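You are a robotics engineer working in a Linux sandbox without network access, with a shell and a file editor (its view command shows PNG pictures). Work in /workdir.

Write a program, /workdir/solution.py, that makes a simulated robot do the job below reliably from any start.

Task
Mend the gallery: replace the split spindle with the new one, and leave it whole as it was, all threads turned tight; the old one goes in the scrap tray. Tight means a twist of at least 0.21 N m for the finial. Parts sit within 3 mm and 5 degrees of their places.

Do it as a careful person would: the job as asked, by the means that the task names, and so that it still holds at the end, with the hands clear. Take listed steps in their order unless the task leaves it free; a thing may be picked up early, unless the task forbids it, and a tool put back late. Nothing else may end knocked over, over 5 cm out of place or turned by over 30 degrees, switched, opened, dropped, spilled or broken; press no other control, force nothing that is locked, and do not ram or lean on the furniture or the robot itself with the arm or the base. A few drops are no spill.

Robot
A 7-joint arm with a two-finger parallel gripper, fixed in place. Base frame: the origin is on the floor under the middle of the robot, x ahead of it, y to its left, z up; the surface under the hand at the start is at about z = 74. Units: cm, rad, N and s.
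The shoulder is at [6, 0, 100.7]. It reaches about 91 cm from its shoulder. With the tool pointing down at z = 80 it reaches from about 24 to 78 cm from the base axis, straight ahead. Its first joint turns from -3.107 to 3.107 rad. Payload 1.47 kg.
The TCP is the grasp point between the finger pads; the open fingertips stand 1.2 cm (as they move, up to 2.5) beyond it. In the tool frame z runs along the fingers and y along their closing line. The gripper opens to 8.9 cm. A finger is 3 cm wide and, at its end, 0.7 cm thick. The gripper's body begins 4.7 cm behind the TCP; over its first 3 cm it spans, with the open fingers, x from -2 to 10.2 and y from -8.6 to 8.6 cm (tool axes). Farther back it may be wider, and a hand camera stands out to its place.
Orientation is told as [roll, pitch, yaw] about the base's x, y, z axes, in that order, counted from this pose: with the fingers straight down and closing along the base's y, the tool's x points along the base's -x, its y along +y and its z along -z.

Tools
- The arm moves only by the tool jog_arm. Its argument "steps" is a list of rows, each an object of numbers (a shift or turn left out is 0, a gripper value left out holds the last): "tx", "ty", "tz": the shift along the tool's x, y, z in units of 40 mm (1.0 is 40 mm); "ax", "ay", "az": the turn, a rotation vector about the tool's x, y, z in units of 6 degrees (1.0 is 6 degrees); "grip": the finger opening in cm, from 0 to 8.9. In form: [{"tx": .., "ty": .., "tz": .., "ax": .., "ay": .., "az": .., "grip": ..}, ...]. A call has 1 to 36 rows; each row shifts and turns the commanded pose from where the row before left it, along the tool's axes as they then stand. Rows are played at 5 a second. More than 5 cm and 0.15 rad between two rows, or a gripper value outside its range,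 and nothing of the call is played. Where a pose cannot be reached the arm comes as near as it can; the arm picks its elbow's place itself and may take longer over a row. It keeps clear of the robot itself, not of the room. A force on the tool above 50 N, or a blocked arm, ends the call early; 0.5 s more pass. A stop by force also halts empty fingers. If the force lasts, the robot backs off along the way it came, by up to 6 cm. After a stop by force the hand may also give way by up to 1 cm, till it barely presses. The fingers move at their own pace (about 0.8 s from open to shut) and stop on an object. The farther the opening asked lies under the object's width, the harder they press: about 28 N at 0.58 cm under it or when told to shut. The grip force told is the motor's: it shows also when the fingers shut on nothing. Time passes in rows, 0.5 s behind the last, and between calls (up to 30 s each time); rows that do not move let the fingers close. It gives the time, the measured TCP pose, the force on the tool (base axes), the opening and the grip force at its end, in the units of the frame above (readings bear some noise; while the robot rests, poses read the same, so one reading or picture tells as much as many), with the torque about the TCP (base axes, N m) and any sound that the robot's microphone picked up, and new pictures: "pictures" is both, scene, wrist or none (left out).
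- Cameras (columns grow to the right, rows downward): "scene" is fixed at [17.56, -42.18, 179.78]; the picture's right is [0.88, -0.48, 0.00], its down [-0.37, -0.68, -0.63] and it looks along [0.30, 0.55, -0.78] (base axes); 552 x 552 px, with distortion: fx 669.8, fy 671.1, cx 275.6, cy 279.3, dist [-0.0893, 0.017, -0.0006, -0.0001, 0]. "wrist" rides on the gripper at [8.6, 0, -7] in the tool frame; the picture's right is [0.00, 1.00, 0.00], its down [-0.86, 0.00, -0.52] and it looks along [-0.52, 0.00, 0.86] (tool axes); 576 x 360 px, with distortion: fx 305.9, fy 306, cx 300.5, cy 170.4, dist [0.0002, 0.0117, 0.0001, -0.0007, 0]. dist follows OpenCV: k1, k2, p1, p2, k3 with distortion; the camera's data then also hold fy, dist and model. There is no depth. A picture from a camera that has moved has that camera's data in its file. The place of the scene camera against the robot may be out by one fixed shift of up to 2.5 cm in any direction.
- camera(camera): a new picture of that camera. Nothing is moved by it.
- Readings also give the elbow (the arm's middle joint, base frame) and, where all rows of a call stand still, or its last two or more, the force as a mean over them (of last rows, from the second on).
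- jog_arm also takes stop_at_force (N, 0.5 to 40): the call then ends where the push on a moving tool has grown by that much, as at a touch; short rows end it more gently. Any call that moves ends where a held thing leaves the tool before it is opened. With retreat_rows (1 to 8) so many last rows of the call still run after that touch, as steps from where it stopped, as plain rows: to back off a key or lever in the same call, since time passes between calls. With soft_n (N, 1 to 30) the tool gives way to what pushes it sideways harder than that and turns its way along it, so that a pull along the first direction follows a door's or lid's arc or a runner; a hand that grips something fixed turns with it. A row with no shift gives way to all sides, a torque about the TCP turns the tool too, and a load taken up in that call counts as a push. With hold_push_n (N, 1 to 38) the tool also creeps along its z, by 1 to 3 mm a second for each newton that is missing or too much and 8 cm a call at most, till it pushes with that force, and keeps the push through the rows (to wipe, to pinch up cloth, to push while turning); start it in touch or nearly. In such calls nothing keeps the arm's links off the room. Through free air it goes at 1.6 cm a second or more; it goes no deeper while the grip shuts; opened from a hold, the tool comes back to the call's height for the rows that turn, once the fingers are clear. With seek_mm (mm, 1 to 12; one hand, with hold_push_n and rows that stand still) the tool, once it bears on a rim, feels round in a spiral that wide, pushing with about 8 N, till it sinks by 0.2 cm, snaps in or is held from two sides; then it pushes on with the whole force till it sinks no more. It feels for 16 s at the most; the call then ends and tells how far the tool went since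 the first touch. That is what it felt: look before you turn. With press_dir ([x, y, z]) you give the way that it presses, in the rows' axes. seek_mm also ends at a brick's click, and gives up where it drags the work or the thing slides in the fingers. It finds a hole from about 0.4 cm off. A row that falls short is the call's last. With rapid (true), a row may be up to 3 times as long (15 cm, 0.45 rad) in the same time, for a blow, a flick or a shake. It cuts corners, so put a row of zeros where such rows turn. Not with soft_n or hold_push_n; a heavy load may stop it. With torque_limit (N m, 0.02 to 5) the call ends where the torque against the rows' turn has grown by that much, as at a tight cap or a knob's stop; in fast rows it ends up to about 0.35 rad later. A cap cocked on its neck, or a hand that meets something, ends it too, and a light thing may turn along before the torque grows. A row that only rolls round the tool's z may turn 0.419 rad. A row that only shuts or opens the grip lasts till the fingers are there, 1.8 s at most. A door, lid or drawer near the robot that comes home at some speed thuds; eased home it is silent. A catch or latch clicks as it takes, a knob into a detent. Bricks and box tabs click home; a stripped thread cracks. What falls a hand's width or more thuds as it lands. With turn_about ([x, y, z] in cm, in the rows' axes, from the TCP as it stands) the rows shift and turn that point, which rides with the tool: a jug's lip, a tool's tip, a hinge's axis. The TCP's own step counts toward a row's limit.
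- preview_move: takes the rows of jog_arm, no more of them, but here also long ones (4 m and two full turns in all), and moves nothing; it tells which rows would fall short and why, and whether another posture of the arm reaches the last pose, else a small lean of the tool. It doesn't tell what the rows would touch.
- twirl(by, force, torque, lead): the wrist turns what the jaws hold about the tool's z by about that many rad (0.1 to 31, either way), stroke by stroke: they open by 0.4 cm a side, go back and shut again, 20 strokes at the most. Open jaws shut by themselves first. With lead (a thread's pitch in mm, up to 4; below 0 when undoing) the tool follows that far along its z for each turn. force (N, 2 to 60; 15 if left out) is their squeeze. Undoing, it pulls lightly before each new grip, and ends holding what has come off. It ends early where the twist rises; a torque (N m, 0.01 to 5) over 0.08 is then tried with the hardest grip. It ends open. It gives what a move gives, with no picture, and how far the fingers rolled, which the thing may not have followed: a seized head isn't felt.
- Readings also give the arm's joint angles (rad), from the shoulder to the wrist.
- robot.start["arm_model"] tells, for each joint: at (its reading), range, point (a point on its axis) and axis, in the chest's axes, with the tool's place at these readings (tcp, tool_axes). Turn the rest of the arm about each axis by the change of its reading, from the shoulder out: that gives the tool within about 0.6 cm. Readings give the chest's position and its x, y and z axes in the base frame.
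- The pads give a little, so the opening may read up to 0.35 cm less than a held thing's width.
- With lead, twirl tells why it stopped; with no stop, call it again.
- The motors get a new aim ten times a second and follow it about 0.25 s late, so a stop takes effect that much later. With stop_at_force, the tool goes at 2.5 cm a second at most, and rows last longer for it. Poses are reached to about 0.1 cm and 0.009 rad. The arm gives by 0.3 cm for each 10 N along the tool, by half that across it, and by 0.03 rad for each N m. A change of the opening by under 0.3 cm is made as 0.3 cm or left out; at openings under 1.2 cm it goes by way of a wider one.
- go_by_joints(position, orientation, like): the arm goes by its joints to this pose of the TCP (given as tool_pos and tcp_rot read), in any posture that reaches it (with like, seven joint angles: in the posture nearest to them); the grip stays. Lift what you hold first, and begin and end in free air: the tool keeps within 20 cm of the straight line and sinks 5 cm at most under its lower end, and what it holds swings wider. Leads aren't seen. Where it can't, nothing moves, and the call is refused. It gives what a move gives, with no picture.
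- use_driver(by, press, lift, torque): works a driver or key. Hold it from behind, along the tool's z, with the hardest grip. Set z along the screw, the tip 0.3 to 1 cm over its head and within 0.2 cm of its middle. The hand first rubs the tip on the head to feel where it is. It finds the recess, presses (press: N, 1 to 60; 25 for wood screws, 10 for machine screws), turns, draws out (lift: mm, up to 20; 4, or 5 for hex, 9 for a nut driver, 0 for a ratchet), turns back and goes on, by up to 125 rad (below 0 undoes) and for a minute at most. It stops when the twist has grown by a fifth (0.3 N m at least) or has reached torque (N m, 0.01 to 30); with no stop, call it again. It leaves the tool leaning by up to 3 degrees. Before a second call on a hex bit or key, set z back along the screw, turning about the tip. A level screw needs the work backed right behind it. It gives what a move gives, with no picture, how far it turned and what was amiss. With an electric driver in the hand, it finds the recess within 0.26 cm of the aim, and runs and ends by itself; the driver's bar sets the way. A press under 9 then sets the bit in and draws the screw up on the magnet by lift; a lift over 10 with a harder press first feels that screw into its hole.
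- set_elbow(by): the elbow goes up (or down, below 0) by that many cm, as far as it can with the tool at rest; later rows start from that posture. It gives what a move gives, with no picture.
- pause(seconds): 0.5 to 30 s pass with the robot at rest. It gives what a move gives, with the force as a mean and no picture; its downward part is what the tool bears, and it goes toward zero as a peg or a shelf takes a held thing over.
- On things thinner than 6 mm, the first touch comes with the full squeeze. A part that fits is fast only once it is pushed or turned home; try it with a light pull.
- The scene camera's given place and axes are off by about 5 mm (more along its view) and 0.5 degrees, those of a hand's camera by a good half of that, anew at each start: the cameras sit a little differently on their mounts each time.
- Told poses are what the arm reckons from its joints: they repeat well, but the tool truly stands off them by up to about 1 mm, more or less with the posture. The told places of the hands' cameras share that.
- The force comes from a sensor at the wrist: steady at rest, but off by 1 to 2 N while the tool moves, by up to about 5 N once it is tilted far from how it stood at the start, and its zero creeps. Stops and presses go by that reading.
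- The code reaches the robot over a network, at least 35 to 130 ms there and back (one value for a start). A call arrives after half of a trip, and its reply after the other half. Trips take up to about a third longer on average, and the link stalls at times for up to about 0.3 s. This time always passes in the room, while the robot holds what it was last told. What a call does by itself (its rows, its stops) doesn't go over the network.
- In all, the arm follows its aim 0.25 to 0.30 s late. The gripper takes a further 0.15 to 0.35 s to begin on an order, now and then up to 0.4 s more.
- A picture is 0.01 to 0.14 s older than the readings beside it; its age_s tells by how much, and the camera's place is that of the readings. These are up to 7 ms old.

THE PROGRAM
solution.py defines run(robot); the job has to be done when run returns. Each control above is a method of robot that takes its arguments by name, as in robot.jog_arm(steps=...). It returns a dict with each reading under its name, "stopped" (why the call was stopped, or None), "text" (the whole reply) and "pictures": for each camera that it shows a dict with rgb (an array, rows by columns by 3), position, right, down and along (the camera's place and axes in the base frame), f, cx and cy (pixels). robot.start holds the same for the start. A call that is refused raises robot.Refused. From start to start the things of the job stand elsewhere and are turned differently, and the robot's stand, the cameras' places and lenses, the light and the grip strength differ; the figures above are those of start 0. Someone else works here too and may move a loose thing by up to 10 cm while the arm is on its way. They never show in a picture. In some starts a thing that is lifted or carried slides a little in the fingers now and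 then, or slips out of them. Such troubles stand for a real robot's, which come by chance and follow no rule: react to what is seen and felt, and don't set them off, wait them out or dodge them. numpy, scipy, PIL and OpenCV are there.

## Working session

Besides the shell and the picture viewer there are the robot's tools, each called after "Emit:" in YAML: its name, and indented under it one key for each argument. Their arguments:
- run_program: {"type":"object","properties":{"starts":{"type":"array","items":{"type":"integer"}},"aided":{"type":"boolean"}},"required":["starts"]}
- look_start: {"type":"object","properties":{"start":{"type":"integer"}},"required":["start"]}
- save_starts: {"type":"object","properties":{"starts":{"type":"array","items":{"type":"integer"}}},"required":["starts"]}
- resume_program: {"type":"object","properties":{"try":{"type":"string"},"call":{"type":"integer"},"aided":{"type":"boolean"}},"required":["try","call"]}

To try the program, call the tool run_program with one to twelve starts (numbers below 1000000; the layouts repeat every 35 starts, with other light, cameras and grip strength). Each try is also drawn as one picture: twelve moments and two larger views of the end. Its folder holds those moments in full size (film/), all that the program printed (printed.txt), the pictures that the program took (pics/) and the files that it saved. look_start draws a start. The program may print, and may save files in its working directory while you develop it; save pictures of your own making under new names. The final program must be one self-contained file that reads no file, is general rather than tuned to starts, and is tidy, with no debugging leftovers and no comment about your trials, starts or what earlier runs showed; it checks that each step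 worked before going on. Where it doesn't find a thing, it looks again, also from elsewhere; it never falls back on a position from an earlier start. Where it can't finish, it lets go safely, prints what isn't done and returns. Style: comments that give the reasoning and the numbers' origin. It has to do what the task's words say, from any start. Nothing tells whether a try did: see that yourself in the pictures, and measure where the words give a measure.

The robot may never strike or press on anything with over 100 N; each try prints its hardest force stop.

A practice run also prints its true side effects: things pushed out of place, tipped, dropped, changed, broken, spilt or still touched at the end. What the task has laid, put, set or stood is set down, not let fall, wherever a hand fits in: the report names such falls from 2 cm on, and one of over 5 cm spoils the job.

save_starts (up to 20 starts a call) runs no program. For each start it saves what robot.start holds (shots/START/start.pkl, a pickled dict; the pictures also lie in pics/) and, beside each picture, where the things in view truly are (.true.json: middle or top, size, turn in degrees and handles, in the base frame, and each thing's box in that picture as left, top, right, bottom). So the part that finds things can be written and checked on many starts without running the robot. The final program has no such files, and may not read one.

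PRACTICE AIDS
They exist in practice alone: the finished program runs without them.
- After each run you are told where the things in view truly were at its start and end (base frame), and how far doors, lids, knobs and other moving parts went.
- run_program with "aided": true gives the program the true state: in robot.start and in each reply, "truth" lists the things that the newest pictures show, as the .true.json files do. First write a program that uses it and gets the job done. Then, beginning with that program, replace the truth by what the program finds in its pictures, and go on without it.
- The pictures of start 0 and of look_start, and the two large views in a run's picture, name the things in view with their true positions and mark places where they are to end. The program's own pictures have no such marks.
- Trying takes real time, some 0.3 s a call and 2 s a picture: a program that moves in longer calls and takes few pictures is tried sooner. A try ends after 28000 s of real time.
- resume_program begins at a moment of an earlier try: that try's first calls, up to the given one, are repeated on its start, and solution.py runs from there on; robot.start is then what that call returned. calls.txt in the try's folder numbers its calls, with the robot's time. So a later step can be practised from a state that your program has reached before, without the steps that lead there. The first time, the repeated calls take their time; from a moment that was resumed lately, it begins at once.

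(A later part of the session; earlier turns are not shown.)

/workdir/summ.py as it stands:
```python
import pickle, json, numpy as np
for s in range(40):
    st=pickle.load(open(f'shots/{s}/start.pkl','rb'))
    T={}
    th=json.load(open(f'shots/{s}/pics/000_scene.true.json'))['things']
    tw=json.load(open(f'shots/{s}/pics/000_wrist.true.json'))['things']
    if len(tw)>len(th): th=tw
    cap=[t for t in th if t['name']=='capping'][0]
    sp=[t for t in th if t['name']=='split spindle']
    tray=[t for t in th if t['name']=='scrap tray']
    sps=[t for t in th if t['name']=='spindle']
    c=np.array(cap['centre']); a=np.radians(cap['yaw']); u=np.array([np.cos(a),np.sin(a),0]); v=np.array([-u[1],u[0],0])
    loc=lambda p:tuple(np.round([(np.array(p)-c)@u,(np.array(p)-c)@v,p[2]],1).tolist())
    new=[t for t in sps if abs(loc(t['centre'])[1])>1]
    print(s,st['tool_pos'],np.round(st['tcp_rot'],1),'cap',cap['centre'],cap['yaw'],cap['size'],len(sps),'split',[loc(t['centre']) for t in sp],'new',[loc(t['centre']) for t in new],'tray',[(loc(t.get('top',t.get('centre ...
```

Emit:
run_program:
  starts: [5,6,10,11,13,14,15,16,18,19,20,21]
  aided: true

```text
start 5: the program ran to its end; ended at 980 s after 476 calls; force stops 0; side effects: none; picture: runs/022_start5/film.png
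truly, at the start (base frame, cm): spindle middle [58.0, 46.0, 78.5], turned -90.0 degrees; spindle middle [58.0, 41.0, 78.5], turned -90.0 degrees; spindle middle [58.0, 36.0, 78.5], turned -90.0 degrees; spindle middle [60.5, 61.8, 78.7], turned -100.0 degrees; spindle middle [58.0, 26.0, 78.5], turned -90.0 degrees; top rail middle [58.0, 36.0, 82.0], turned -90.0 degrees; capping middle [58.0, 36.0, 83.2], turned -90.0 degrees; finial middle [58.0, 51.0, 85.7], turned -90.0 degrees; finial middle [58.0, 21.0, 85.7], turned -90.0 degrees; split spindle middle [58.0, 31.0, 78.5], turned -90.0 degrees; scrap tray top [62.0, 6.0, 74.4], turned -90.0 degrees
truly, at the end (base frame, cm): spindle middle [58.0, 46.0, 78.5], turned -90.0 degrees; spindle middle [58.0, 41.0, 78.5], turned -90.0 degrees; spindle middle [58.0, 36.0, 78.5], turned -90.0 degrees; spindle middle [58.0, 31.0, 78.5], turned -149.0 degrees; spindle middle [58.0, 26.0, 78.5], turned -90.0 degrees; top rail middle [58.0, 36.0, 82.0], turned -90.0 degrees; capping middle [58.0, 35.9, 83.2], turned -90.0 degrees; finial middle [58.0, 51.0, 85.7], turned 31.0 degrees; finial middle [58.0, 21.0, 85.7], turned 45.0 degrees; split spindle middle [60.3, 6.0, 75.3], turned -91.0 degrees; scrap tray top [62.0, 5.9, 74.4], turned -90.0 degrees; spindle block middle [60.5, 61.8, 75.2], turned -95.0 degrees; scrap tray middle [62.0, 5.9, 75.7], turned -90.0 degrees
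cpu 7

start 6: the program ran to its end; ended at 517 s after 304 calls; force stops 0; side effects: none; picture: runs/022_start6/film.png
truly, at the start (base frame, cm): spindle middle [53.0, 46.0, 78.5], turned -90.0 degrees; spindle middle [53.0, 41.0, 78.5], turned -90.0 degrees; spindle middle [53.0, 36.0, 78.5], turned -90.0 degrees; spindle middle [62.6, 56.3, 78.7], turned -75.0 degrees; spindle middle [53.0, 26.0, 78.5], turned -90.0 degrees; top rail middle [53.0, 36.0, 82.0], turned -90.0 degrees; capping middle [53.0, 36.0, 83.2], turned -90.0 degrees; finial middle [53.0, 51.0, 85.7], turned -90.0 degrees; finial middle [53.0, 21.0, 85.7], turned -90.0 degrees; split spindle middle [53.0, 31.0, 78.5], turned -90.0 degrees; scrap tray top [57.0, 6.0, 74.4], turned -90.0 degrees; scrap tray middle [57.0, 6.0, 75.7], turned -90.0 degrees
truly, at the end (base frame, cm): spindle middle [53.0, 46.0, 78.5], turned -90.0 degrees; spindle middle [53.0, 41.0, 78.5], turned -90.0 degrees; spindle middle [53.0, 36.0, 78.5], turned -90.0 degrees; spindle middle [53.0, 31.0, 78.5], turned -120.0 degrees; spindle middle [53.0, 26.0, 78.5], turned -90.0 degrees; top rail middle [52.8, 35.9, 83.9], turned -89.0 degrees; capping middle [34.9, 30.0, 74.6], turned -90.0 degrees; finial middle [40.9, 52.9, 75.9], turned -94.0 degrees; finial middle [42.0, 6.9, 75.9], turned -116.0 degrees; split spindle middle [55.4, 6.0, 75.3], turned -90.0 degrees; scrap tray top [57.1, 6.0, 74.4], turned -90.0 degrees; scrap tray middle [57.1, 6.0, 75.7], turned -90.0 degrees; spindle block middle [62.6, 56.3, 75.2], turned -70.0 degrees
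SPOT top rail [42.9  30.61 74.6 ] err [-0.    0.61  0.  ] yaw -89.800 (-90.0, 0) agree 1.000
TEXT 240 441.900 ['stopped in row 1: the held thing left the tool; the commanded pose is now the measured one']
MISHAP 245 447.900 the top rail slipped out of the fingers [52.97 36.22 87.2 ]
SPOT top rail [49.75 43.04 74.6 ] err [-3.05  7.14 -9.3 ] yaw 92.800 (-89.0, 7) agree 0.954
SPOT top rail [50.94 42.47 74.6 ] err [-1.86  6.57 -9.3 ] yaw 90.000 (-89.0, 7) agree 0.918
SPOT top rail [50.16 42.07 74.6 ] err [-2.64  6.17 -9.3 ] yaw 91.900 (-89.0, 7) agree 0.963
SPOT top rail [57.76 31.69 74.6 ] err [ 4.96 -4.21 -9.3 ] yaw 87.200 (-89.0, 7) agree 1.000
SPOT top rail [48.76 38.19 74.6 ] err [-4.04  2.29 -9.3 ] yaw 93.700 (-89.0, 7) agree 0.904
SPOT top rail [56.16 42.65 74.6 ] err [ 3.36  6.75 -9.3 ] yaw 88.600 (-89.0, 7) agree 0.946
SPOT top rail [48.99 43.9  74.6 ] err [-3.81  8.   -9.3 ] yaw 93.200 (-89.0, 7) agree 0.896
SPOT top rail [35.32 29.5  74.6 ] err [-17.48  -6.4   -9.3 ] yaw 90.000 (-89.0, 7) agree 1.000
SPOT top rail [35.39 29.52 74.6 ] err [-17.41  -6.38  -9.3 ] yaw 90.000 (-89.0, 7) agree 1.000
MISHAP 293 511.500 the hand cannot get at the top rail [31.69 29.57 90.1 ]
SPOT top rail [35.38 29.52 74.6 ] err [-17.42  -6.38  -9.3 ] yaw 90.000 (-89.0, 7) agree 1.000
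MISHAP 299 515.000 the hand cannot get at the top rail [31.85 29.54 90.11]
FAILED 302 516.3 Stuck('no') ['run', 'run', 'do', 'attempt']
cpu 9

start 10: the program ran to its end; ended at 760 s after 425 calls; force stops 0; side effects: none; picture: runs/022_start10/film.png
truly, at the start (base frame, cm): spindle middle [59.4, -15.5, 78.5], turned -135.0 degrees; spindle middle [55.9, -19.1, 78.5], turned -135.0 degrees; spindle middle [52.3, -22.6, 78.5], turned -135.0 degrees; spindle middle [63.5, 3.9, 78.7], turned -170.0 degrees; spindle middle [45.3, -29.7, 78.5], turned -135.0 degrees; top rail middle [52.3, -22.6, 82.0], turned -135.0 degrees; capping middle [52.3, -22.6, 83.2], turned -135.0 degrees; finial middle [62.9, -12.0, 85.7], turned -135.0 degrees; finial middle [41.7, -33.2, 85.7], turned -135.0 degrees; split spindle middle [48.8, -26.2, 78.5], turned -135.0 degrees; scrap tray middle [34.0, -46.7, 75.7], turned -135.0 degrees; leaflet middle [77.9, -37.6, 87.3], turned -144.0 degrees
truly, at the end (base frame, cm): spindle middle [59.4, -15.6, 78.5], turned -135.0 degrees; spindle middle [55.9, -19.1, 78.5], turned -135.0 degrees; spindle middle [52.3, -22.6, 78.5], turned -135.0 degrees; spindle middle [48.8, -26.2, 78.5], turned 140.0 degrees; spindle middle [45.3, -29.7, 78.5], turned -135.0 degrees; top rail middle [52.4, -22.6, 82.0], turned -135.0 degrees; capping middle [52.3, -22.6, 83.2], turned -135.0 degrees; finial middle [62.9, -12.0, 85.7], turned -15.0 degrees; finial middle [41.7, -33.2, 85.7], turned -16.0 degrees; split spindle middle [33.0, -45.6, 75.3], turned -135.0 degrees; scrap tray top [34.0, -46.7, 74.4], turned -135.0 degrees; spindle block middle [63.5, 3.9, 75.2], turned -165.0 degrees; scrap tray middle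 [34.0, -46.7, 75.7], turned -135.0 degrees; leaflet middle [77.9, -37.6, 87.3], turned -144.0 degrees
cpu 7

start 11: the program ran to its end; ended at 51 s after 33 calls; force stops 0; side effects: none; picture: runs/022_start11/film.png
truly, at the start (base frame, cm): spindle middle [48.0, 46.0, 78.5], turned -90.0 degrees; spindle middle [48.0, 41.0, 78.5], turned -90.0 degrees; spindle middle [48.0, 36.0, 78.5], turned -90.0 degrees; spindle middle [57.6, 64.0, 78.7], turned -96.0 degrees; spindle middle [48.0, 26.0, 78.5], turned -90.0 degrees; top rail middle [48.0, 36.0, 82.0], turned -90.0 degrees; capping middle [48.0, 36.0, 83.2], turned -90.0 degrees; finial middle [48.0, 51.0, 85.7], turned -90.0 degrees; finial middle [48.0, 21.0, 85.7], turned -90.0 degrees; split spindle middle [48.0, 31.0, 78.5], turned -90.0 degrees; scrap tray top [52.0, 6.0, 74.4], turned -90.0 degrees; scrap tray middle [52.0, 6.0, 75.7], turned -90.0 degrees
truly, at the end (base frame, cm): spindle middle [48.0, 46.0, 78.5], turned -90.0 degrees; spindle middle [48.0, 41.0, 78.5], turned -90.0 degrees; spindle middle [48.0, 36.0, 78.5], turned -90.0 degrees; spindle middle [57.6, 64.0, 78.7], turned -96.0 degrees; spindle middle [48.0, 26.0, 78.5], turned -90.0 degrees; top rail middle [48.0, 36.0, 82.0], turned -90.0 degrees; capping middle [48.0, 36.0, 83.2], turned -90.0 degrees; finial middle [48.0, 51.0, 85.7], turned -90.0 degrees; finial middle [48.0, 21.0, 85.7], turned -90.0 degrees; split spindle middle [48.0, 31.0, 78.5], turned -90.0 degrees; scrap tray top [52.0, 6.0, 74.4], turned -90.0 degrees; spindle block middle [57.6, 64.0, 75.2], turned -91.0 degrees; scrap tray middle [52.0, 6.0, 75.7], turned -90.0 degrees; leaflet middle [83.9, 38.2, 87.3], turned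 -81.0 degrees
MISHAP 22 45.700 the hand cannot get at the finial [47.87 35.8  88.26]
MISHAP 25 47.900 the hand cannot get at the finial [47.83 35.84 88.25]
MISHAP 28 49.400 the hand cannot get at the finial [47.82 35.84 88.25]
FAILED 31 50.8 Stuck('no') ['run', 'run', 'do', 'attempt']
cpu 4

start 13: the program ran to its end; ended at 1048 s after 687 calls; force stops 0; side effects: none; picture: runs/022_start13/film.png
truly, at the start (base frame, cm): spindle middle [58.0, 46.0, 78.5], turned -90.0 degrees; spindle middle [58.0, 41.0, 78.5], turned -90.0 degrees; spindle middle [58.0, 36.0, 78.5], turned -90.0 degrees; spindle middle [46.8, 50.7, 78.7], turned -111.0 degrees; spindle middle [58.0, 26.0, 78.5], turned -90.0 degrees; top rail middle [58.0, 36.0, 82.0], turned -90.0 degrees; capping middle [58.0, 36.0, 83.2], turned -90.0 degrees; finial middle [58.0, 51.0, 85.7], turned -90.0 degrees; finial middle [58.0, 21.0, 85.7], turned -90.0 degrees; split spindle middle [58.0, 31.0, 78.5], turned -90.0 degrees; scrap tray top [62.0, 6.0, 74.4], turned -90.0 degrees; scrap tray middle [62.0, 6.0, 75.7], turned -90.0 degrees
truly, at the end (base frame, cm): spindle middle [58.0, 46.0, 78.5], turned -90.0 degrees; spindle middle [58.0, 41.0, 78.5], turned -90.0 degrees; spindle middle [58.0, 36.0, 78.5], turned -90.0 degrees; spindle middle [58.0, 31.0, 78.5], turned -161.0 degrees; spindle middle [58.0, 26.0, 78.5], turned -90.0 degrees; top rail middle [58.0, 36.0, 82.0], turned -90.0 degrees; capping middle [58.0, 36.0, 83.2], turned -90.0 degrees; finial middle [55.5, 74.7, 75.3], turned 175.0 degrees; finial middle [58.0, 21.0, 85.7], turned 25.0 degrees; split spindle middle [60.8, 6.4, 75.3], turned -94.0 degrees; spindle block middle [46.8,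 50.7, 75.2], turned -106.0 degrees
TEXT 679 1043.000 ['heard: thud']
MISHAP 681 1045.200 the finial is not on its stud [58.06 50.76 87.56]
TEXT 685 1047.800 ['stopped in row 3: the held thing left the tool; the commanded pose is now the measured one']
FAILED 685 1047.8 Mishap('the finial slipped out of the fingers') ['attempt', 'wrapped', 'park', 'go', 'check_grip']
cpu 8

start 14: the program ran to its end; ended at 977 s after 489 calls; force stops 0; side effects: none; picture: runs/022_start14/film.png
truly, at the start (base frame, cm): spindle middle [58.0, 46.0, 78.5], turned -90.0 degrees; spindle middle [58.0, 41.0, 78.5], turned -90.0 degrees; spindle middle [58.0, 36.0, 78.5], turned -90.0 degrees; spindle middle [50.3, 56.2, 78.7], turned -68.0 degrees; spindle middle [58.0, 26.0, 78.5], turned -90.0 degrees; top rail middle [58.0, 36.0, 82.0], turned -90.0 degrees; capping middle [58.0, 36.0, 83.2], turned -90.0 degrees; finial middle [58.0, 51.0, 85.7], turned -90.0 degrees; finial middle [58.0, 21.0, 85.7], turned -90.0 degrees; split spindle middle [58.0, 31.0, 78.5], turned -90.0 degrees; scrap tray top [62.0, 6.0, 74.4], turned -90.0 degrees; scrap tray middle [62.0, 6.0, 75.7], turned -90.0 degrees
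truly, at the end (base frame, cm): spindle middle [58.0, 46.0, 78.5], turned -90.0 degrees; spindle middle [58.0, 41.0, 78.5], turned -90.0 degrees; spindle middle [58.0, 36.0, 78.5], turned -90.0 degrees; spindle middle [58.0, 31.0, 78.5], turned -120.0 degrees; spindle middle [58.0, 26.0, 78.5], turned -90.0 degrees; top rail middle [57.9, 36.0, 82.0], turned -90.0 degrees; capping middle [58.0, 36.0, 83.2], turned -90.0 degrees; finial middle [58.0, 51.0, 85.7], turned 9.0 degrees; finial middle [58.0, 21.0, 85.7], turned 24.0 degrees; split spindle middle [60.4, 6.0, 75.3], turned -90.0 degrees; scrap tray top [62.1, 6.0, 74.4], turned -90.0 degrees; spindle block middle [50.3, 56.3, 75.2], turned -63.0 degrees; scrap tray middle [62.1, 6.0, 75.7], turned -90.0 degrees
cpu 7

start 15: the program ran to its end; ended at 776 s after 441 calls; force stops 0; side effects: none; picture: runs/022_start15/film.png
truly, at the start (base frame, cm): spindle middle [48.0, 41.0, 78.5], turned -90.0 degrees; spindle middle [48.0, 36.0, 78.5], turned -90.0 degrees; spindle middle [48.0, 31.0, 78.5], turned -90.0 degrees; spindle middle [46.9, 60.2, 78.7], turned -75.0 degrees; spindle middle [48.0, 21.0, 78.5], turned -90.0 degrees; top rail middle [48.0, 31.0, 82.0], turned -90.0 degrees; capping middle [48.0, 31.0, 83.2], turned -90.0 degrees; finial middle [48.0, 46.0, 85.7], turned -90.0 degrees; finial middle [48.0, 16.0, 85.7], turned -90.0 degrees; split spindle middle [48.0, 26.0, 78.5], turned -90.0 degrees; scrap tray top [52.0, 1.0, 74.4], turned -90.0 degrees
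truly, at the end (base frame, cm): spindle middle [48.0, 41.0, 78.5], turned -90.0 degrees; spindle middle [48.0, 36.0, 78.5], turned -90.0 degrees; spindle middle [48.0, 31.0, 78.5], turned -90.0 degrees; spindle middle [48.0, 26.0, 78.5], turned -130.0 degrees; spindle middle [48.0, 21.0, 78.5], turned -90.0 degrees; capping middle [48.1, 31.1, 83.2], turned -90.0 degrees; finial middle [48.0, 46.0, 85.7], turned 27.0 degrees; finial middle [48.0, 16.0, 85.7], turned 22.0 degrees; split spindle middle [50.3, 1.0, 75.3], turned -90.0 degrees; scrap tray top [52.0, 1.0, 74.4], turned -90.0 degrees; spindle block middle [47.0, 60.2, 75.2], turned -70.0 degrees; scrap tray middle [52.0, 1.0, 75.7], turned -90.0 degrees
cpu 7

start 16: the program ran to its end; ended at 811 s after 474 calls; force stops 0; side effects: none; picture: runs/022_start16/film.png
truly, at the start (base frame, cm): spindle middle [48.0, 41.0, 78.5], turned -90.0 degrees; spindle middle [48.0, 36.0, 78.5], turned -90.0 degrees; spindle middle [48.0, 31.0, 78.5], turned -90.0 degrees; spindle middle [52.9, 56.7, 78.7], turned -94.0 degrees; spindle middle [48.0, 21.0, 78.5], turned -90.0 degrees; top rail middle [48.0, 31.0, 82.0], turned -90.0 degrees; capping middle [48.0, 31.0, 83.2], turned -90.0 degrees; finial middle [48.0, 46.0, 85.7], turned -90.0 degrees; finial middle [48.0, 16.0, 85.7], turned -90.0 degrees; split spindle middle [48.0, 26.0, 78.5], turned -90.0 degrees; scrap tray top [52.0, 1.0, 74.4], turned -90.0 degrees; scrap tray middle [52.0, 1.0, 75.7], turned -90.0 degrees
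truly, at the end (base frame, cm): spindle middle [48.0, 41.0, 78.5], turned -90.0 degrees; spindle middle [48.0, 36.0, 78.5], turned -90.0 degrees; spindle middle [48.0, 31.0, 78.5], turned -90.0 degrees; spindle middle [48.0, 26.0, 78.5], turned -145.0 degrees; spindle middle [48.0, 21.0, 78.5], turned -90.0 degrees; capping middle [48.0, 31.0, 83.2], turned -90.0 degrees; finial middle [48.0, 46.0, 85.7], turned -55.0 degrees; finial middle [48.0, 16.0, 85.7], turned 24.0 degrees; split spindle middle [50.7, 1.1, 75.3], turned -90.0 degrees; scrap tray top [52.0, 1.0, 74.4], turned -90.0 degrees; spindle block middle [52.9, 56.7, 75.2], turned -89.0 degrees; scrap tray middle [52.0, 1.0, 75.7], turned -90.0 degrees; leaflet middle [75.6, 25.0, 87.3], turned -98.0 degrees
cpu 7

start 18: the program ran to its end; ended at 759 s after 434 calls; force stops 0; side effects: none; picture: runs/022_start18/film.png
truly, at the start (base frame, cm): spindle middle [58.0, 41.0, 78.5], turned -90.0 degrees; spindle middle [58.0, 36.0, 78.5], turned -90.0 degrees; spindle middle [58.0, 31.0, 78.5], turned -90.0 degrees; spindle middle [66.8, 53.2, 78.7], turned -68.0 degrees; spindle middle [58.0, 21.0, 78.5], turned -90.0 degrees; top rail middle [58.0, 31.0, 82.0], turned -90.0 degrees; capping middle [58.0, 31.0, 83.2], turned -90.0 degrees; finial middle [58.0, 46.0, 85.7], turned -90.0 degrees; finial middle [58.0, 16.0, 85.7], turned -90.0 degrees; split spindle middle [58.0, 26.0, 78.5], turned -90.0 degrees; scrap tray top [62.0, 1.0, 74.4], turned -90.0 degrees
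truly, at the end (base frame, cm): spindle middle [58.0, 41.0, 78.5], turned -90.0 degrees; spindle middle [58.0, 36.0, 78.5], turned -90.0 degrees; spindle middle [58.0, 31.0, 78.5], turned -90.0 degrees; spindle middle [58.0, 26.0, 78.5], turned -109.0 degrees; spindle middle [58.0, 21.0, 78.5], turned -90.0 degrees; top rail middle [58.0, 31.0, 82.0], turned -90.0 degrees; capping middle [58.0, 30.9, 83.2], turned -90.0 degrees; finial middle [58.0, 46.0, 85.7], turned 23.0 degrees; finial middle [58.0, 16.0, 85.7], turned 21.0 degrees; split spindle middle [60.7, 1.0, 75.3], turned -90.0 degrees; scrap tray top [62.0, 1.0, 74.4], turned -90.0 degrees; spindle block middle [66.7, 53.3, 75.2], turned -63.0 degrees; scrap tray middle [62.0, 1.0, 75.7], turned -90.0 degrees
SPOT capping [45.41 18.89 74.6 ] err [ 0.11 -4.11  0.  ] yaw 90.800 (-90.0, 0) agree 0.894
cpu 7

start 19: the program ran to its end; ended at 747 s after 427 calls; force stops 0; side effects: none; picture: runs/022_start19/film.png
truly, at the start (base frame, cm): spindle middle [58.0, 31.0, 78.5], turned -90.0 degrees; spindle middle [58.0, 26.0, 78.5], turned -90.0 degrees; spindle middle [58.0, 21.0, 78.5], turned -90.0 degrees; spindle middle [63.5, 49.4, 78.7], turned -113.0 degrees; spindle middle [58.0, 11.0, 78.5], turned -90.0 degrees; top rail middle [58.0, 21.0, 82.0], turned -90.0 degrees; capping middle [58.0, 21.0, 83.2], turned -90.0 degrees; finial middle [58.0, 36.0, 85.7], turned -90.0 degrees; finial middle [58.0, 6.0, 85.7], turned -90.0 degrees; split spindle middle [58.0, 16.0, 78.5], turned -90.0 degrees; scrap tray top [62.0, -9.0, 74.4], turned -90.0 degrees
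truly, at the end (base frame, cm): spindle middle [58.0, 31.0, 78.5], turned -81.0 degrees; spindle middle [58.0, 26.0, 78.5], turned -91.0 degrees; spindle middle [58.0, 21.0, 78.5], turned -90.0 degrees; spindle middle [58.0, 16.0, 78.5], turned -152.0 degrees; spindle middle [58.0, 11.0, 78.5], turned -76.0 degrees; capping middle [58.0, 21.0, 83.2], turned -90.0 degrees; finial middle [58.0, 36.0, 85.7], turned 31.0 degrees; finial middle [58.0, 6.0, 85.7], turned 32.0 degrees; split spindle middle [60.4, -8.9, 75.3], turned -90.0 degrees; scrap tray top [62.0, -9.0, 74.4], turned -90.0 degrees; spindle block middle [63.5, 49.4, 75.2], turned -108.0 degrees; scrap tray middle [62.0, -9.0, 75.7], turned -90.0 degrees; leaflet middle [87.5, 19.4, 87.3], turned -78.0 degrees
cpu 7

start 20: the program ran to its end; ended at 1103 s after 739 calls; force stops 0; side effects: none; picture: runs/022_start20/film.png
truly, at the start (base frame, cm): spindle middle [70.0, -19.1, 78.5], turned -135.0 degrees; spindle middle [66.5, -22.6, 78.5], turned -135.0 degrees; spindle middle [62.9, -26.2, 78.5], turned -135.0 degrees; spindle middle [87.1, -12.4, 78.7], turned -151.0 degrees; spindle middle [55.9, -33.2, 78.5], turned -135.0 degrees; top rail middle [62.9, -26.2, 82.0], turned -135.0 degrees; capping middle [62.9, -26.2, 83.2], turned -135.0 degrees; finial middle [73.5, -15.6, 85.7], turned -135.0 degrees; finial middle [52.3, -36.8, 85.7], turned -135.0 degrees; split spindle middle [59.4, -29.7, 78.5], turned -135.0 degrees; scrap tray top [44.5, -50.2, 74.4], turned -135.0 degrees
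truly, at the end (base frame, cm): spindle middle [70.0, -19.1, 78.5], turned -135.0 degrees; spindle middle [66.5, -22.6, 78.5], turned -135.0 degrees; spindle middle [62.9, -26.2, 78.5], turned -135.0 degrees; spindle middle [59.4, -29.7, 78.5], turned 173.0 degrees; spindle middle [55.9, -33.2, 78.5], turned -135.0 degrees; capping middle [62.9, -26.2, 83.2], turned -135.0 degrees; finial middle [73.5, -15.6, 85.7], turned -15.0 degrees; finial middle [52.3, -36.8, 85.7], turned -23.0 degrees; split spindle middle [43.2, -49.0, 75.3], turned -135.0 degrees; scrap tray top [44.6, -50.3, 74.4], turned -135.0 degrees; spindle block middle [87.1, -12.4, 75.2], turned -146.0 degrees; scrap tray middle [44.6, -50.3, 75.7], turned -135.0 degrees; leaflet middle [74.1, -52.5, 87.3], turned -140.0 degrees
MISHAP 624 922.300 the finial does not go into its place [ 72.79 -16.15  90.04]
cpu 9

start 21: the program ran to its end; ended at 1118 s after 778 calls; force stops 0; side effects: none; picture: runs/022_start21/film.png
truly, at the start (base frame, cm): spindle middle [53.0, 41.0, 78.5], turned -90.0 degrees; spindle middle [53.0, 36.0, 78.5], turned -90.0 degrees; spindle middle [53.0, 31.0, 78.5], turned -90.0 degrees; spindle middle [58.0, 55.9, 78.7], turned -92.0 degrees; spindle middle [53.0, 21.0, 78.5], turned -90.0 degrees; top rail middle [53.0, 31.0, 82.0], turned -90.0 degrees; capping middle [53.0, 31.0, 83.2], turned -90.0 degrees; finial middle [53.0, 46.0, 85.7], turned -90.0 degrees; finial middle [53.0, 16.0, 85.7], turned -90.0 degrees; split spindle middle [53.0, 26.0, 78.5], turned -90.0 degrees; scrap tray top [57.0, 1.0, 74.4], turned -90.0 degrees
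truly, at the end (base frame, cm): spindle middle [53.0, 41.0, 78.5], turned -90.0 degrees; spindle middle [53.0, 36.0, 78.5], turned -90.0 degrees; spindle middle [53.0, 31.0, 78.5], turned -90.0 degrees; spindle middle [53.0, 26.0, 78.5], turned -140.0 degrees; spindle middle [53.0, 21.0, 78.5], turned -90.0 degrees; top rail middle [53.1, 31.1, 82.0], turned -90.0 degrees; capping middle [53.0, 31.1, 83.2], turned -90.0 degrees; finial middle [53.0, 46.0, 85.7], turned 19.0 degrees; finial middle [53.0, 16.0, 85.7], turned 24.0 degrees; split spindle middle [55.2, 0.9, 75.3], turned -90.0 degrees; scrap tray top [57.0, 1.0, 74.4], turned -90.0 degrees; spindle block middle [58.0, 56.0, 75.2], turned -87.0 degrees; scrap tray middle [57.0, 1.0, 75.7], turned -90.0 degrees
MISHAP 637 912.600 the finial does not go into its place [53.17 45.07 90.33]
cpu 10
```

```bash
cd /workdir; ls; ls dev dev/src; wc -l dev/src/*; python3 dev/summ.py 022
```

```text
dev
pics
runs
shots
solution.py
start0
summ.py
summ2.py
dev:
aided.py
build.sh
col.py
debug.py
dims.py
dims2.py
e1.py
e2.py
e3.py
e4.py
e5.py
e6.py
e7.py
exp1.py
exp_head.py
grip_ov.py
mont.py
off.py
src
summ.py
t_coarse.py
topdown.py
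vis.py
vm.py
xlib.py

dev/src:
a_geom.py
b_vision.py
c_arm.py
d_bench.py
e_hand.py
f_job.py
  152 dev/src/a_geom.py
  190 dev/src/b_vision.py
  164 dev/src/c_arm.py
   85 dev/src/d_bench.py
  228 dev/src/e_hand.py
  360 dev/src/f_job.py
 1179 total
start5 felt 73.99 G 57.98 36.03 -90.07 
    [HAND unscrew #91 finial -0.04 -0.02 0.22 tilt 0/0] fit:s-0.03 0.01 put:s0.12 -0.10 put:s0.08 r1.07 -0.10 scr:s0.09 -0.07 
    [HAND screw_on #337 finial -0.14 0.06 -0.18 tilt 0/0] stop@0.04/51 
    [HAND screw_on #345 finial -0.06 -0.01 0.04 tilt 0/0] T0.31/n3/45 scr:s0.10 -0.11 stop@0.05/39 T0.36/n2/31
start6 felt 74.00 G 52.96 35.99 -89.92 fit:s-0.01 0.01 put:s0.12 r1.81 1.80 r1.77 1.74 
    [HAND put_on #239 top -0.01 -0.04 -0.03 tilt 9/1] 
    TEXT 240 441.900 ['stopped in row 1: the held thing left the tool; the commanded pose is now the measured one'] 
    MISHAP 245 447.900 the top rail slipped out of the fingers [52.97 36.22 87.2 ] 
    MISHAP 293 511.500 the hand cannot get at the top rail [31.69 29.57 90.1 ] 
    MISHAP 299 515.000 the hand cannot get at the top rail [31.85 29.54 90.11]
start10 felt 74.02 G 52.29 -22.67 -135.04 fit:s-0.01 -0.01 put:s0.11 -0.12 put:s0.07 -0.09 scr:s0.10 -0.09 
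    [HAND screw_on #299 finial 0.08 0.16 -0.10 tilt 0/0] stop@-0.02/-13 
    [HAND screw_on #309 finial 0.12 -0.05 -0.04 tilt 0/0] T0.34/n13/-16 scr:s0.11 -0.12 stop@-0.03/-10 T0.29/n14/-15
start11 felt 73.94 G 47.87 35.89 -89.98 
    MISHAP 22 45.700 the hand cannot get at the finial [47.87 35.8  88.26] 
    MISHAP 25 47.900 the hand cannot get at the finial [47.83 35.84 88.25] 
    MISHAP 28 49.400 the hand cannot get at the finial [47.82 35.84 88.25]
start13 felt 73.99 G 58.03 35.98 -90.04 
    [HAND unscrew #83 finial -0.16 -0.11 -0.01 tilt 0/0] fit:s-0.01 1.39 0.01 
    [HAND put_on #251 top 0.08 -0.01 0.19 tilt 0/0] put:s0.27 -0.09 put:s0.07 -0.28 scr:s0.11 -0.09 stop@-0.01/26 T0.28/n44/25 scr:s0.10 0.48 0.58 0.54 0.49 0.59 0.59 0.59 0.58 0.58 0.58 0.59 0.57 0.57 0.58 0.55 0.60 0.56 0.53 0.55 0.57 0.52 0.57 0.56 0.55 0.55 0.56 0.51 0.56 0.53 0.54 0.52 0.52 0.50 0.36 0.37 r0.33 0.29 
    TEXT 679 1043.000 ['heard: thud'] 
    MISHAP 681 1045.200 the finial is not on its stud [58.06 50.76 87.56] 
    TEXT 685 1047.800 ['stopped in row 3: the held thing left the tool; the commanded pose is now the measured one'] 
    [HAND screw_on #685 finial 15.16 0.39 17.34 tilt 88/0]
start14 felt 73.97 G 58.0 35.88 -90.05 fit:s0.01 -0.02 put:s0.07 -0.10 put:s0.10 -0.10 scr:s0.11 -0.08 stop@-0.02/24 T0.30/n12/24 scr:s0.10 -0.05 stop@0.00/17 T0.30/n2/9
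start15 felt 74.00 G 48.07 30.99 -89.92 fit:s-0.04 0.02 put:s0.10 r1.44 1.43 -0.13 put:s0.10 -0.10 scr:s0.11 0.59 0.61 -0.09 stop@-0.02/24 T0.28/n12/22 scr:s0.08 -0.07 stop@-0.01/28 T0.33/n10/27
start16 felt 73.89 G 47.85 31.02 -90.01 
    [HAND unscrew #80 finial -0.24 -0.14 -0.09 tilt 0/0] 
    [HAND unscrew #82 finial 0.03 -0.08 -0.12 tilt 0/0] 
    [HAND unscrew #84 finial -0.20 -0.19 -0.04 tilt 0/0] 
    [HAND unscrew #86 finial -0.06 0.04 -0.11 tilt 0/0] 
    [HAND unscrew #88 finial -0.15 -0.18 -0.06 tilt 0/0] 
    [HAND unscrew #98 finial 0.07 -0.11 -0.06 tilt 0/0] 
    [HAND unscrew #100 finial -0.20 -0.18 -0.09 tilt 0/0] 
    [HAND unscrew #114 finial 0.08 -0.10 -0.08 tilt 0/0] 
    [HAND unscrew #116 finial -0.22 -0.21 -0.12 tilt 2/0] 
    [HAND unscrew #118 finial 0.06 0.25 -0.13 tilt 2/0] fit:s0.04 -0.02 put:s0.06 r1.83 1.45 r1.95 -0.15 put:s0.06 -0.11 
    [HAND screw_on #284 finial -0.08 -0.15 -0.13 tilt 0/0] scr:s0.09 0.38 0.55 0.58 0.58 -0.11 stop@-0.00/30 
    [HAND screw_on #356 finial -0.25 -0.10 -0.16 tilt 0/1] 
    [HAND screw_on #358 finial -0.19 0.11 -0.20 tilt 0/0] T0.35/n13/24 
    [HAND screw_on #399 finial -0.06 -0.15 -0.05 tilt 0/0] scr:s0.12 r0.22 -0.10 stop@-0.01/-48 
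    [HAND screw_on #444 finial -0.21 -0.07 -0.03 tilt 0/0] T0.29/n13/-55
start18 felt 74.00 G 57.97 30.95 -90.06 
    [HAND lift_off #118 capping 0.00 0.06 0.54 tilt 0/0] fit:s0.00 0.01 put:s0.12 -0.12 put:s0.10 -0.12 scr:s0.05 -0.06 stop@-0.01/25 T0.32/n11/21 scr:s0.10 0.55 0.63 -0.02 
    [HAND screw_on #380 finial 0.11 0.11 0.03 tilt 0/0] stop@-0.01/38 T0.32/n9/23
start19 felt 73.97 G 57.99 20.9 -90.08 fit:s0.00 0.02 put:s0.10 -0.12 put:s0.10 -0.12 scr:s0.08 -0.10 stop@-0.01/39 T0.31/n15/32 scr:s0.10 -0.12 stop@-0.03/35 T0.30/n15/31
start20 felt 73.93 G 62.84 -26.23 -135.12 fit:s-0.01 0.01 put:s0.09 -0.10 put:s0.09 -0.08 scr:s0.10 -0.11 stop@-0.05/-19 
    [HAND screw_on #313 finial 0.02 0.05 0.17 tilt 0/0] T0.33/n3/-23 scr:s0.08 0.55 0.61 0.60 0.61 0.55 0.61 0.62 0.60 0.59 0.58 0.58 0.58 0.59 0.56 0.58 0.56 0.56 0.58 0.56 0.56 0.56 0.55 0.54 0.56 0.55 0.51 0.57 0.50 0.50 0.54 0.56 0.48 0.53 0.48 0.48 0.57 0.56 0.46 0.57 
    MISHAP 624 922.300 the finial does not go into its place [ 72.79 -16.15  90.04] scr:s0.07 0.58 0.64 -0.06 stop@-0.02/-9 T0.30/n16/-15
start21 felt 74.02 G 53.03 30.92 -90.03 fit:s-0.01 -0.00 put:s0.09 -0.10 put:s0.08 -0.08 scr:s0.09 0.59 0.60 -0.06 stop@-0.01/25 T0.32/n11/24 scr:s0.12 0.58 0.60 0.52 0.58 0.57 0.59 0.51 0.59 0.58 0.57 0.55 0.56 0.56 0.57 0.56 0.54 0.56 0.56 0.55 0.55 0.56 0.54 0.53 0.53 0.55 0.54 0.55 0.51 0.54 0.51 0.54 0.49 0.52 0.48 0.50 0.53 0.53 0.49 0.52 
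    MISHAP 637 912.600 the finial does not go into its place [53.17 45.07 90.33] scr:s0.10 0.50 0.58 0.58 0.59 0.54 0.59 -0.10 stop@-0.03/20 T0.29/n14/19
```

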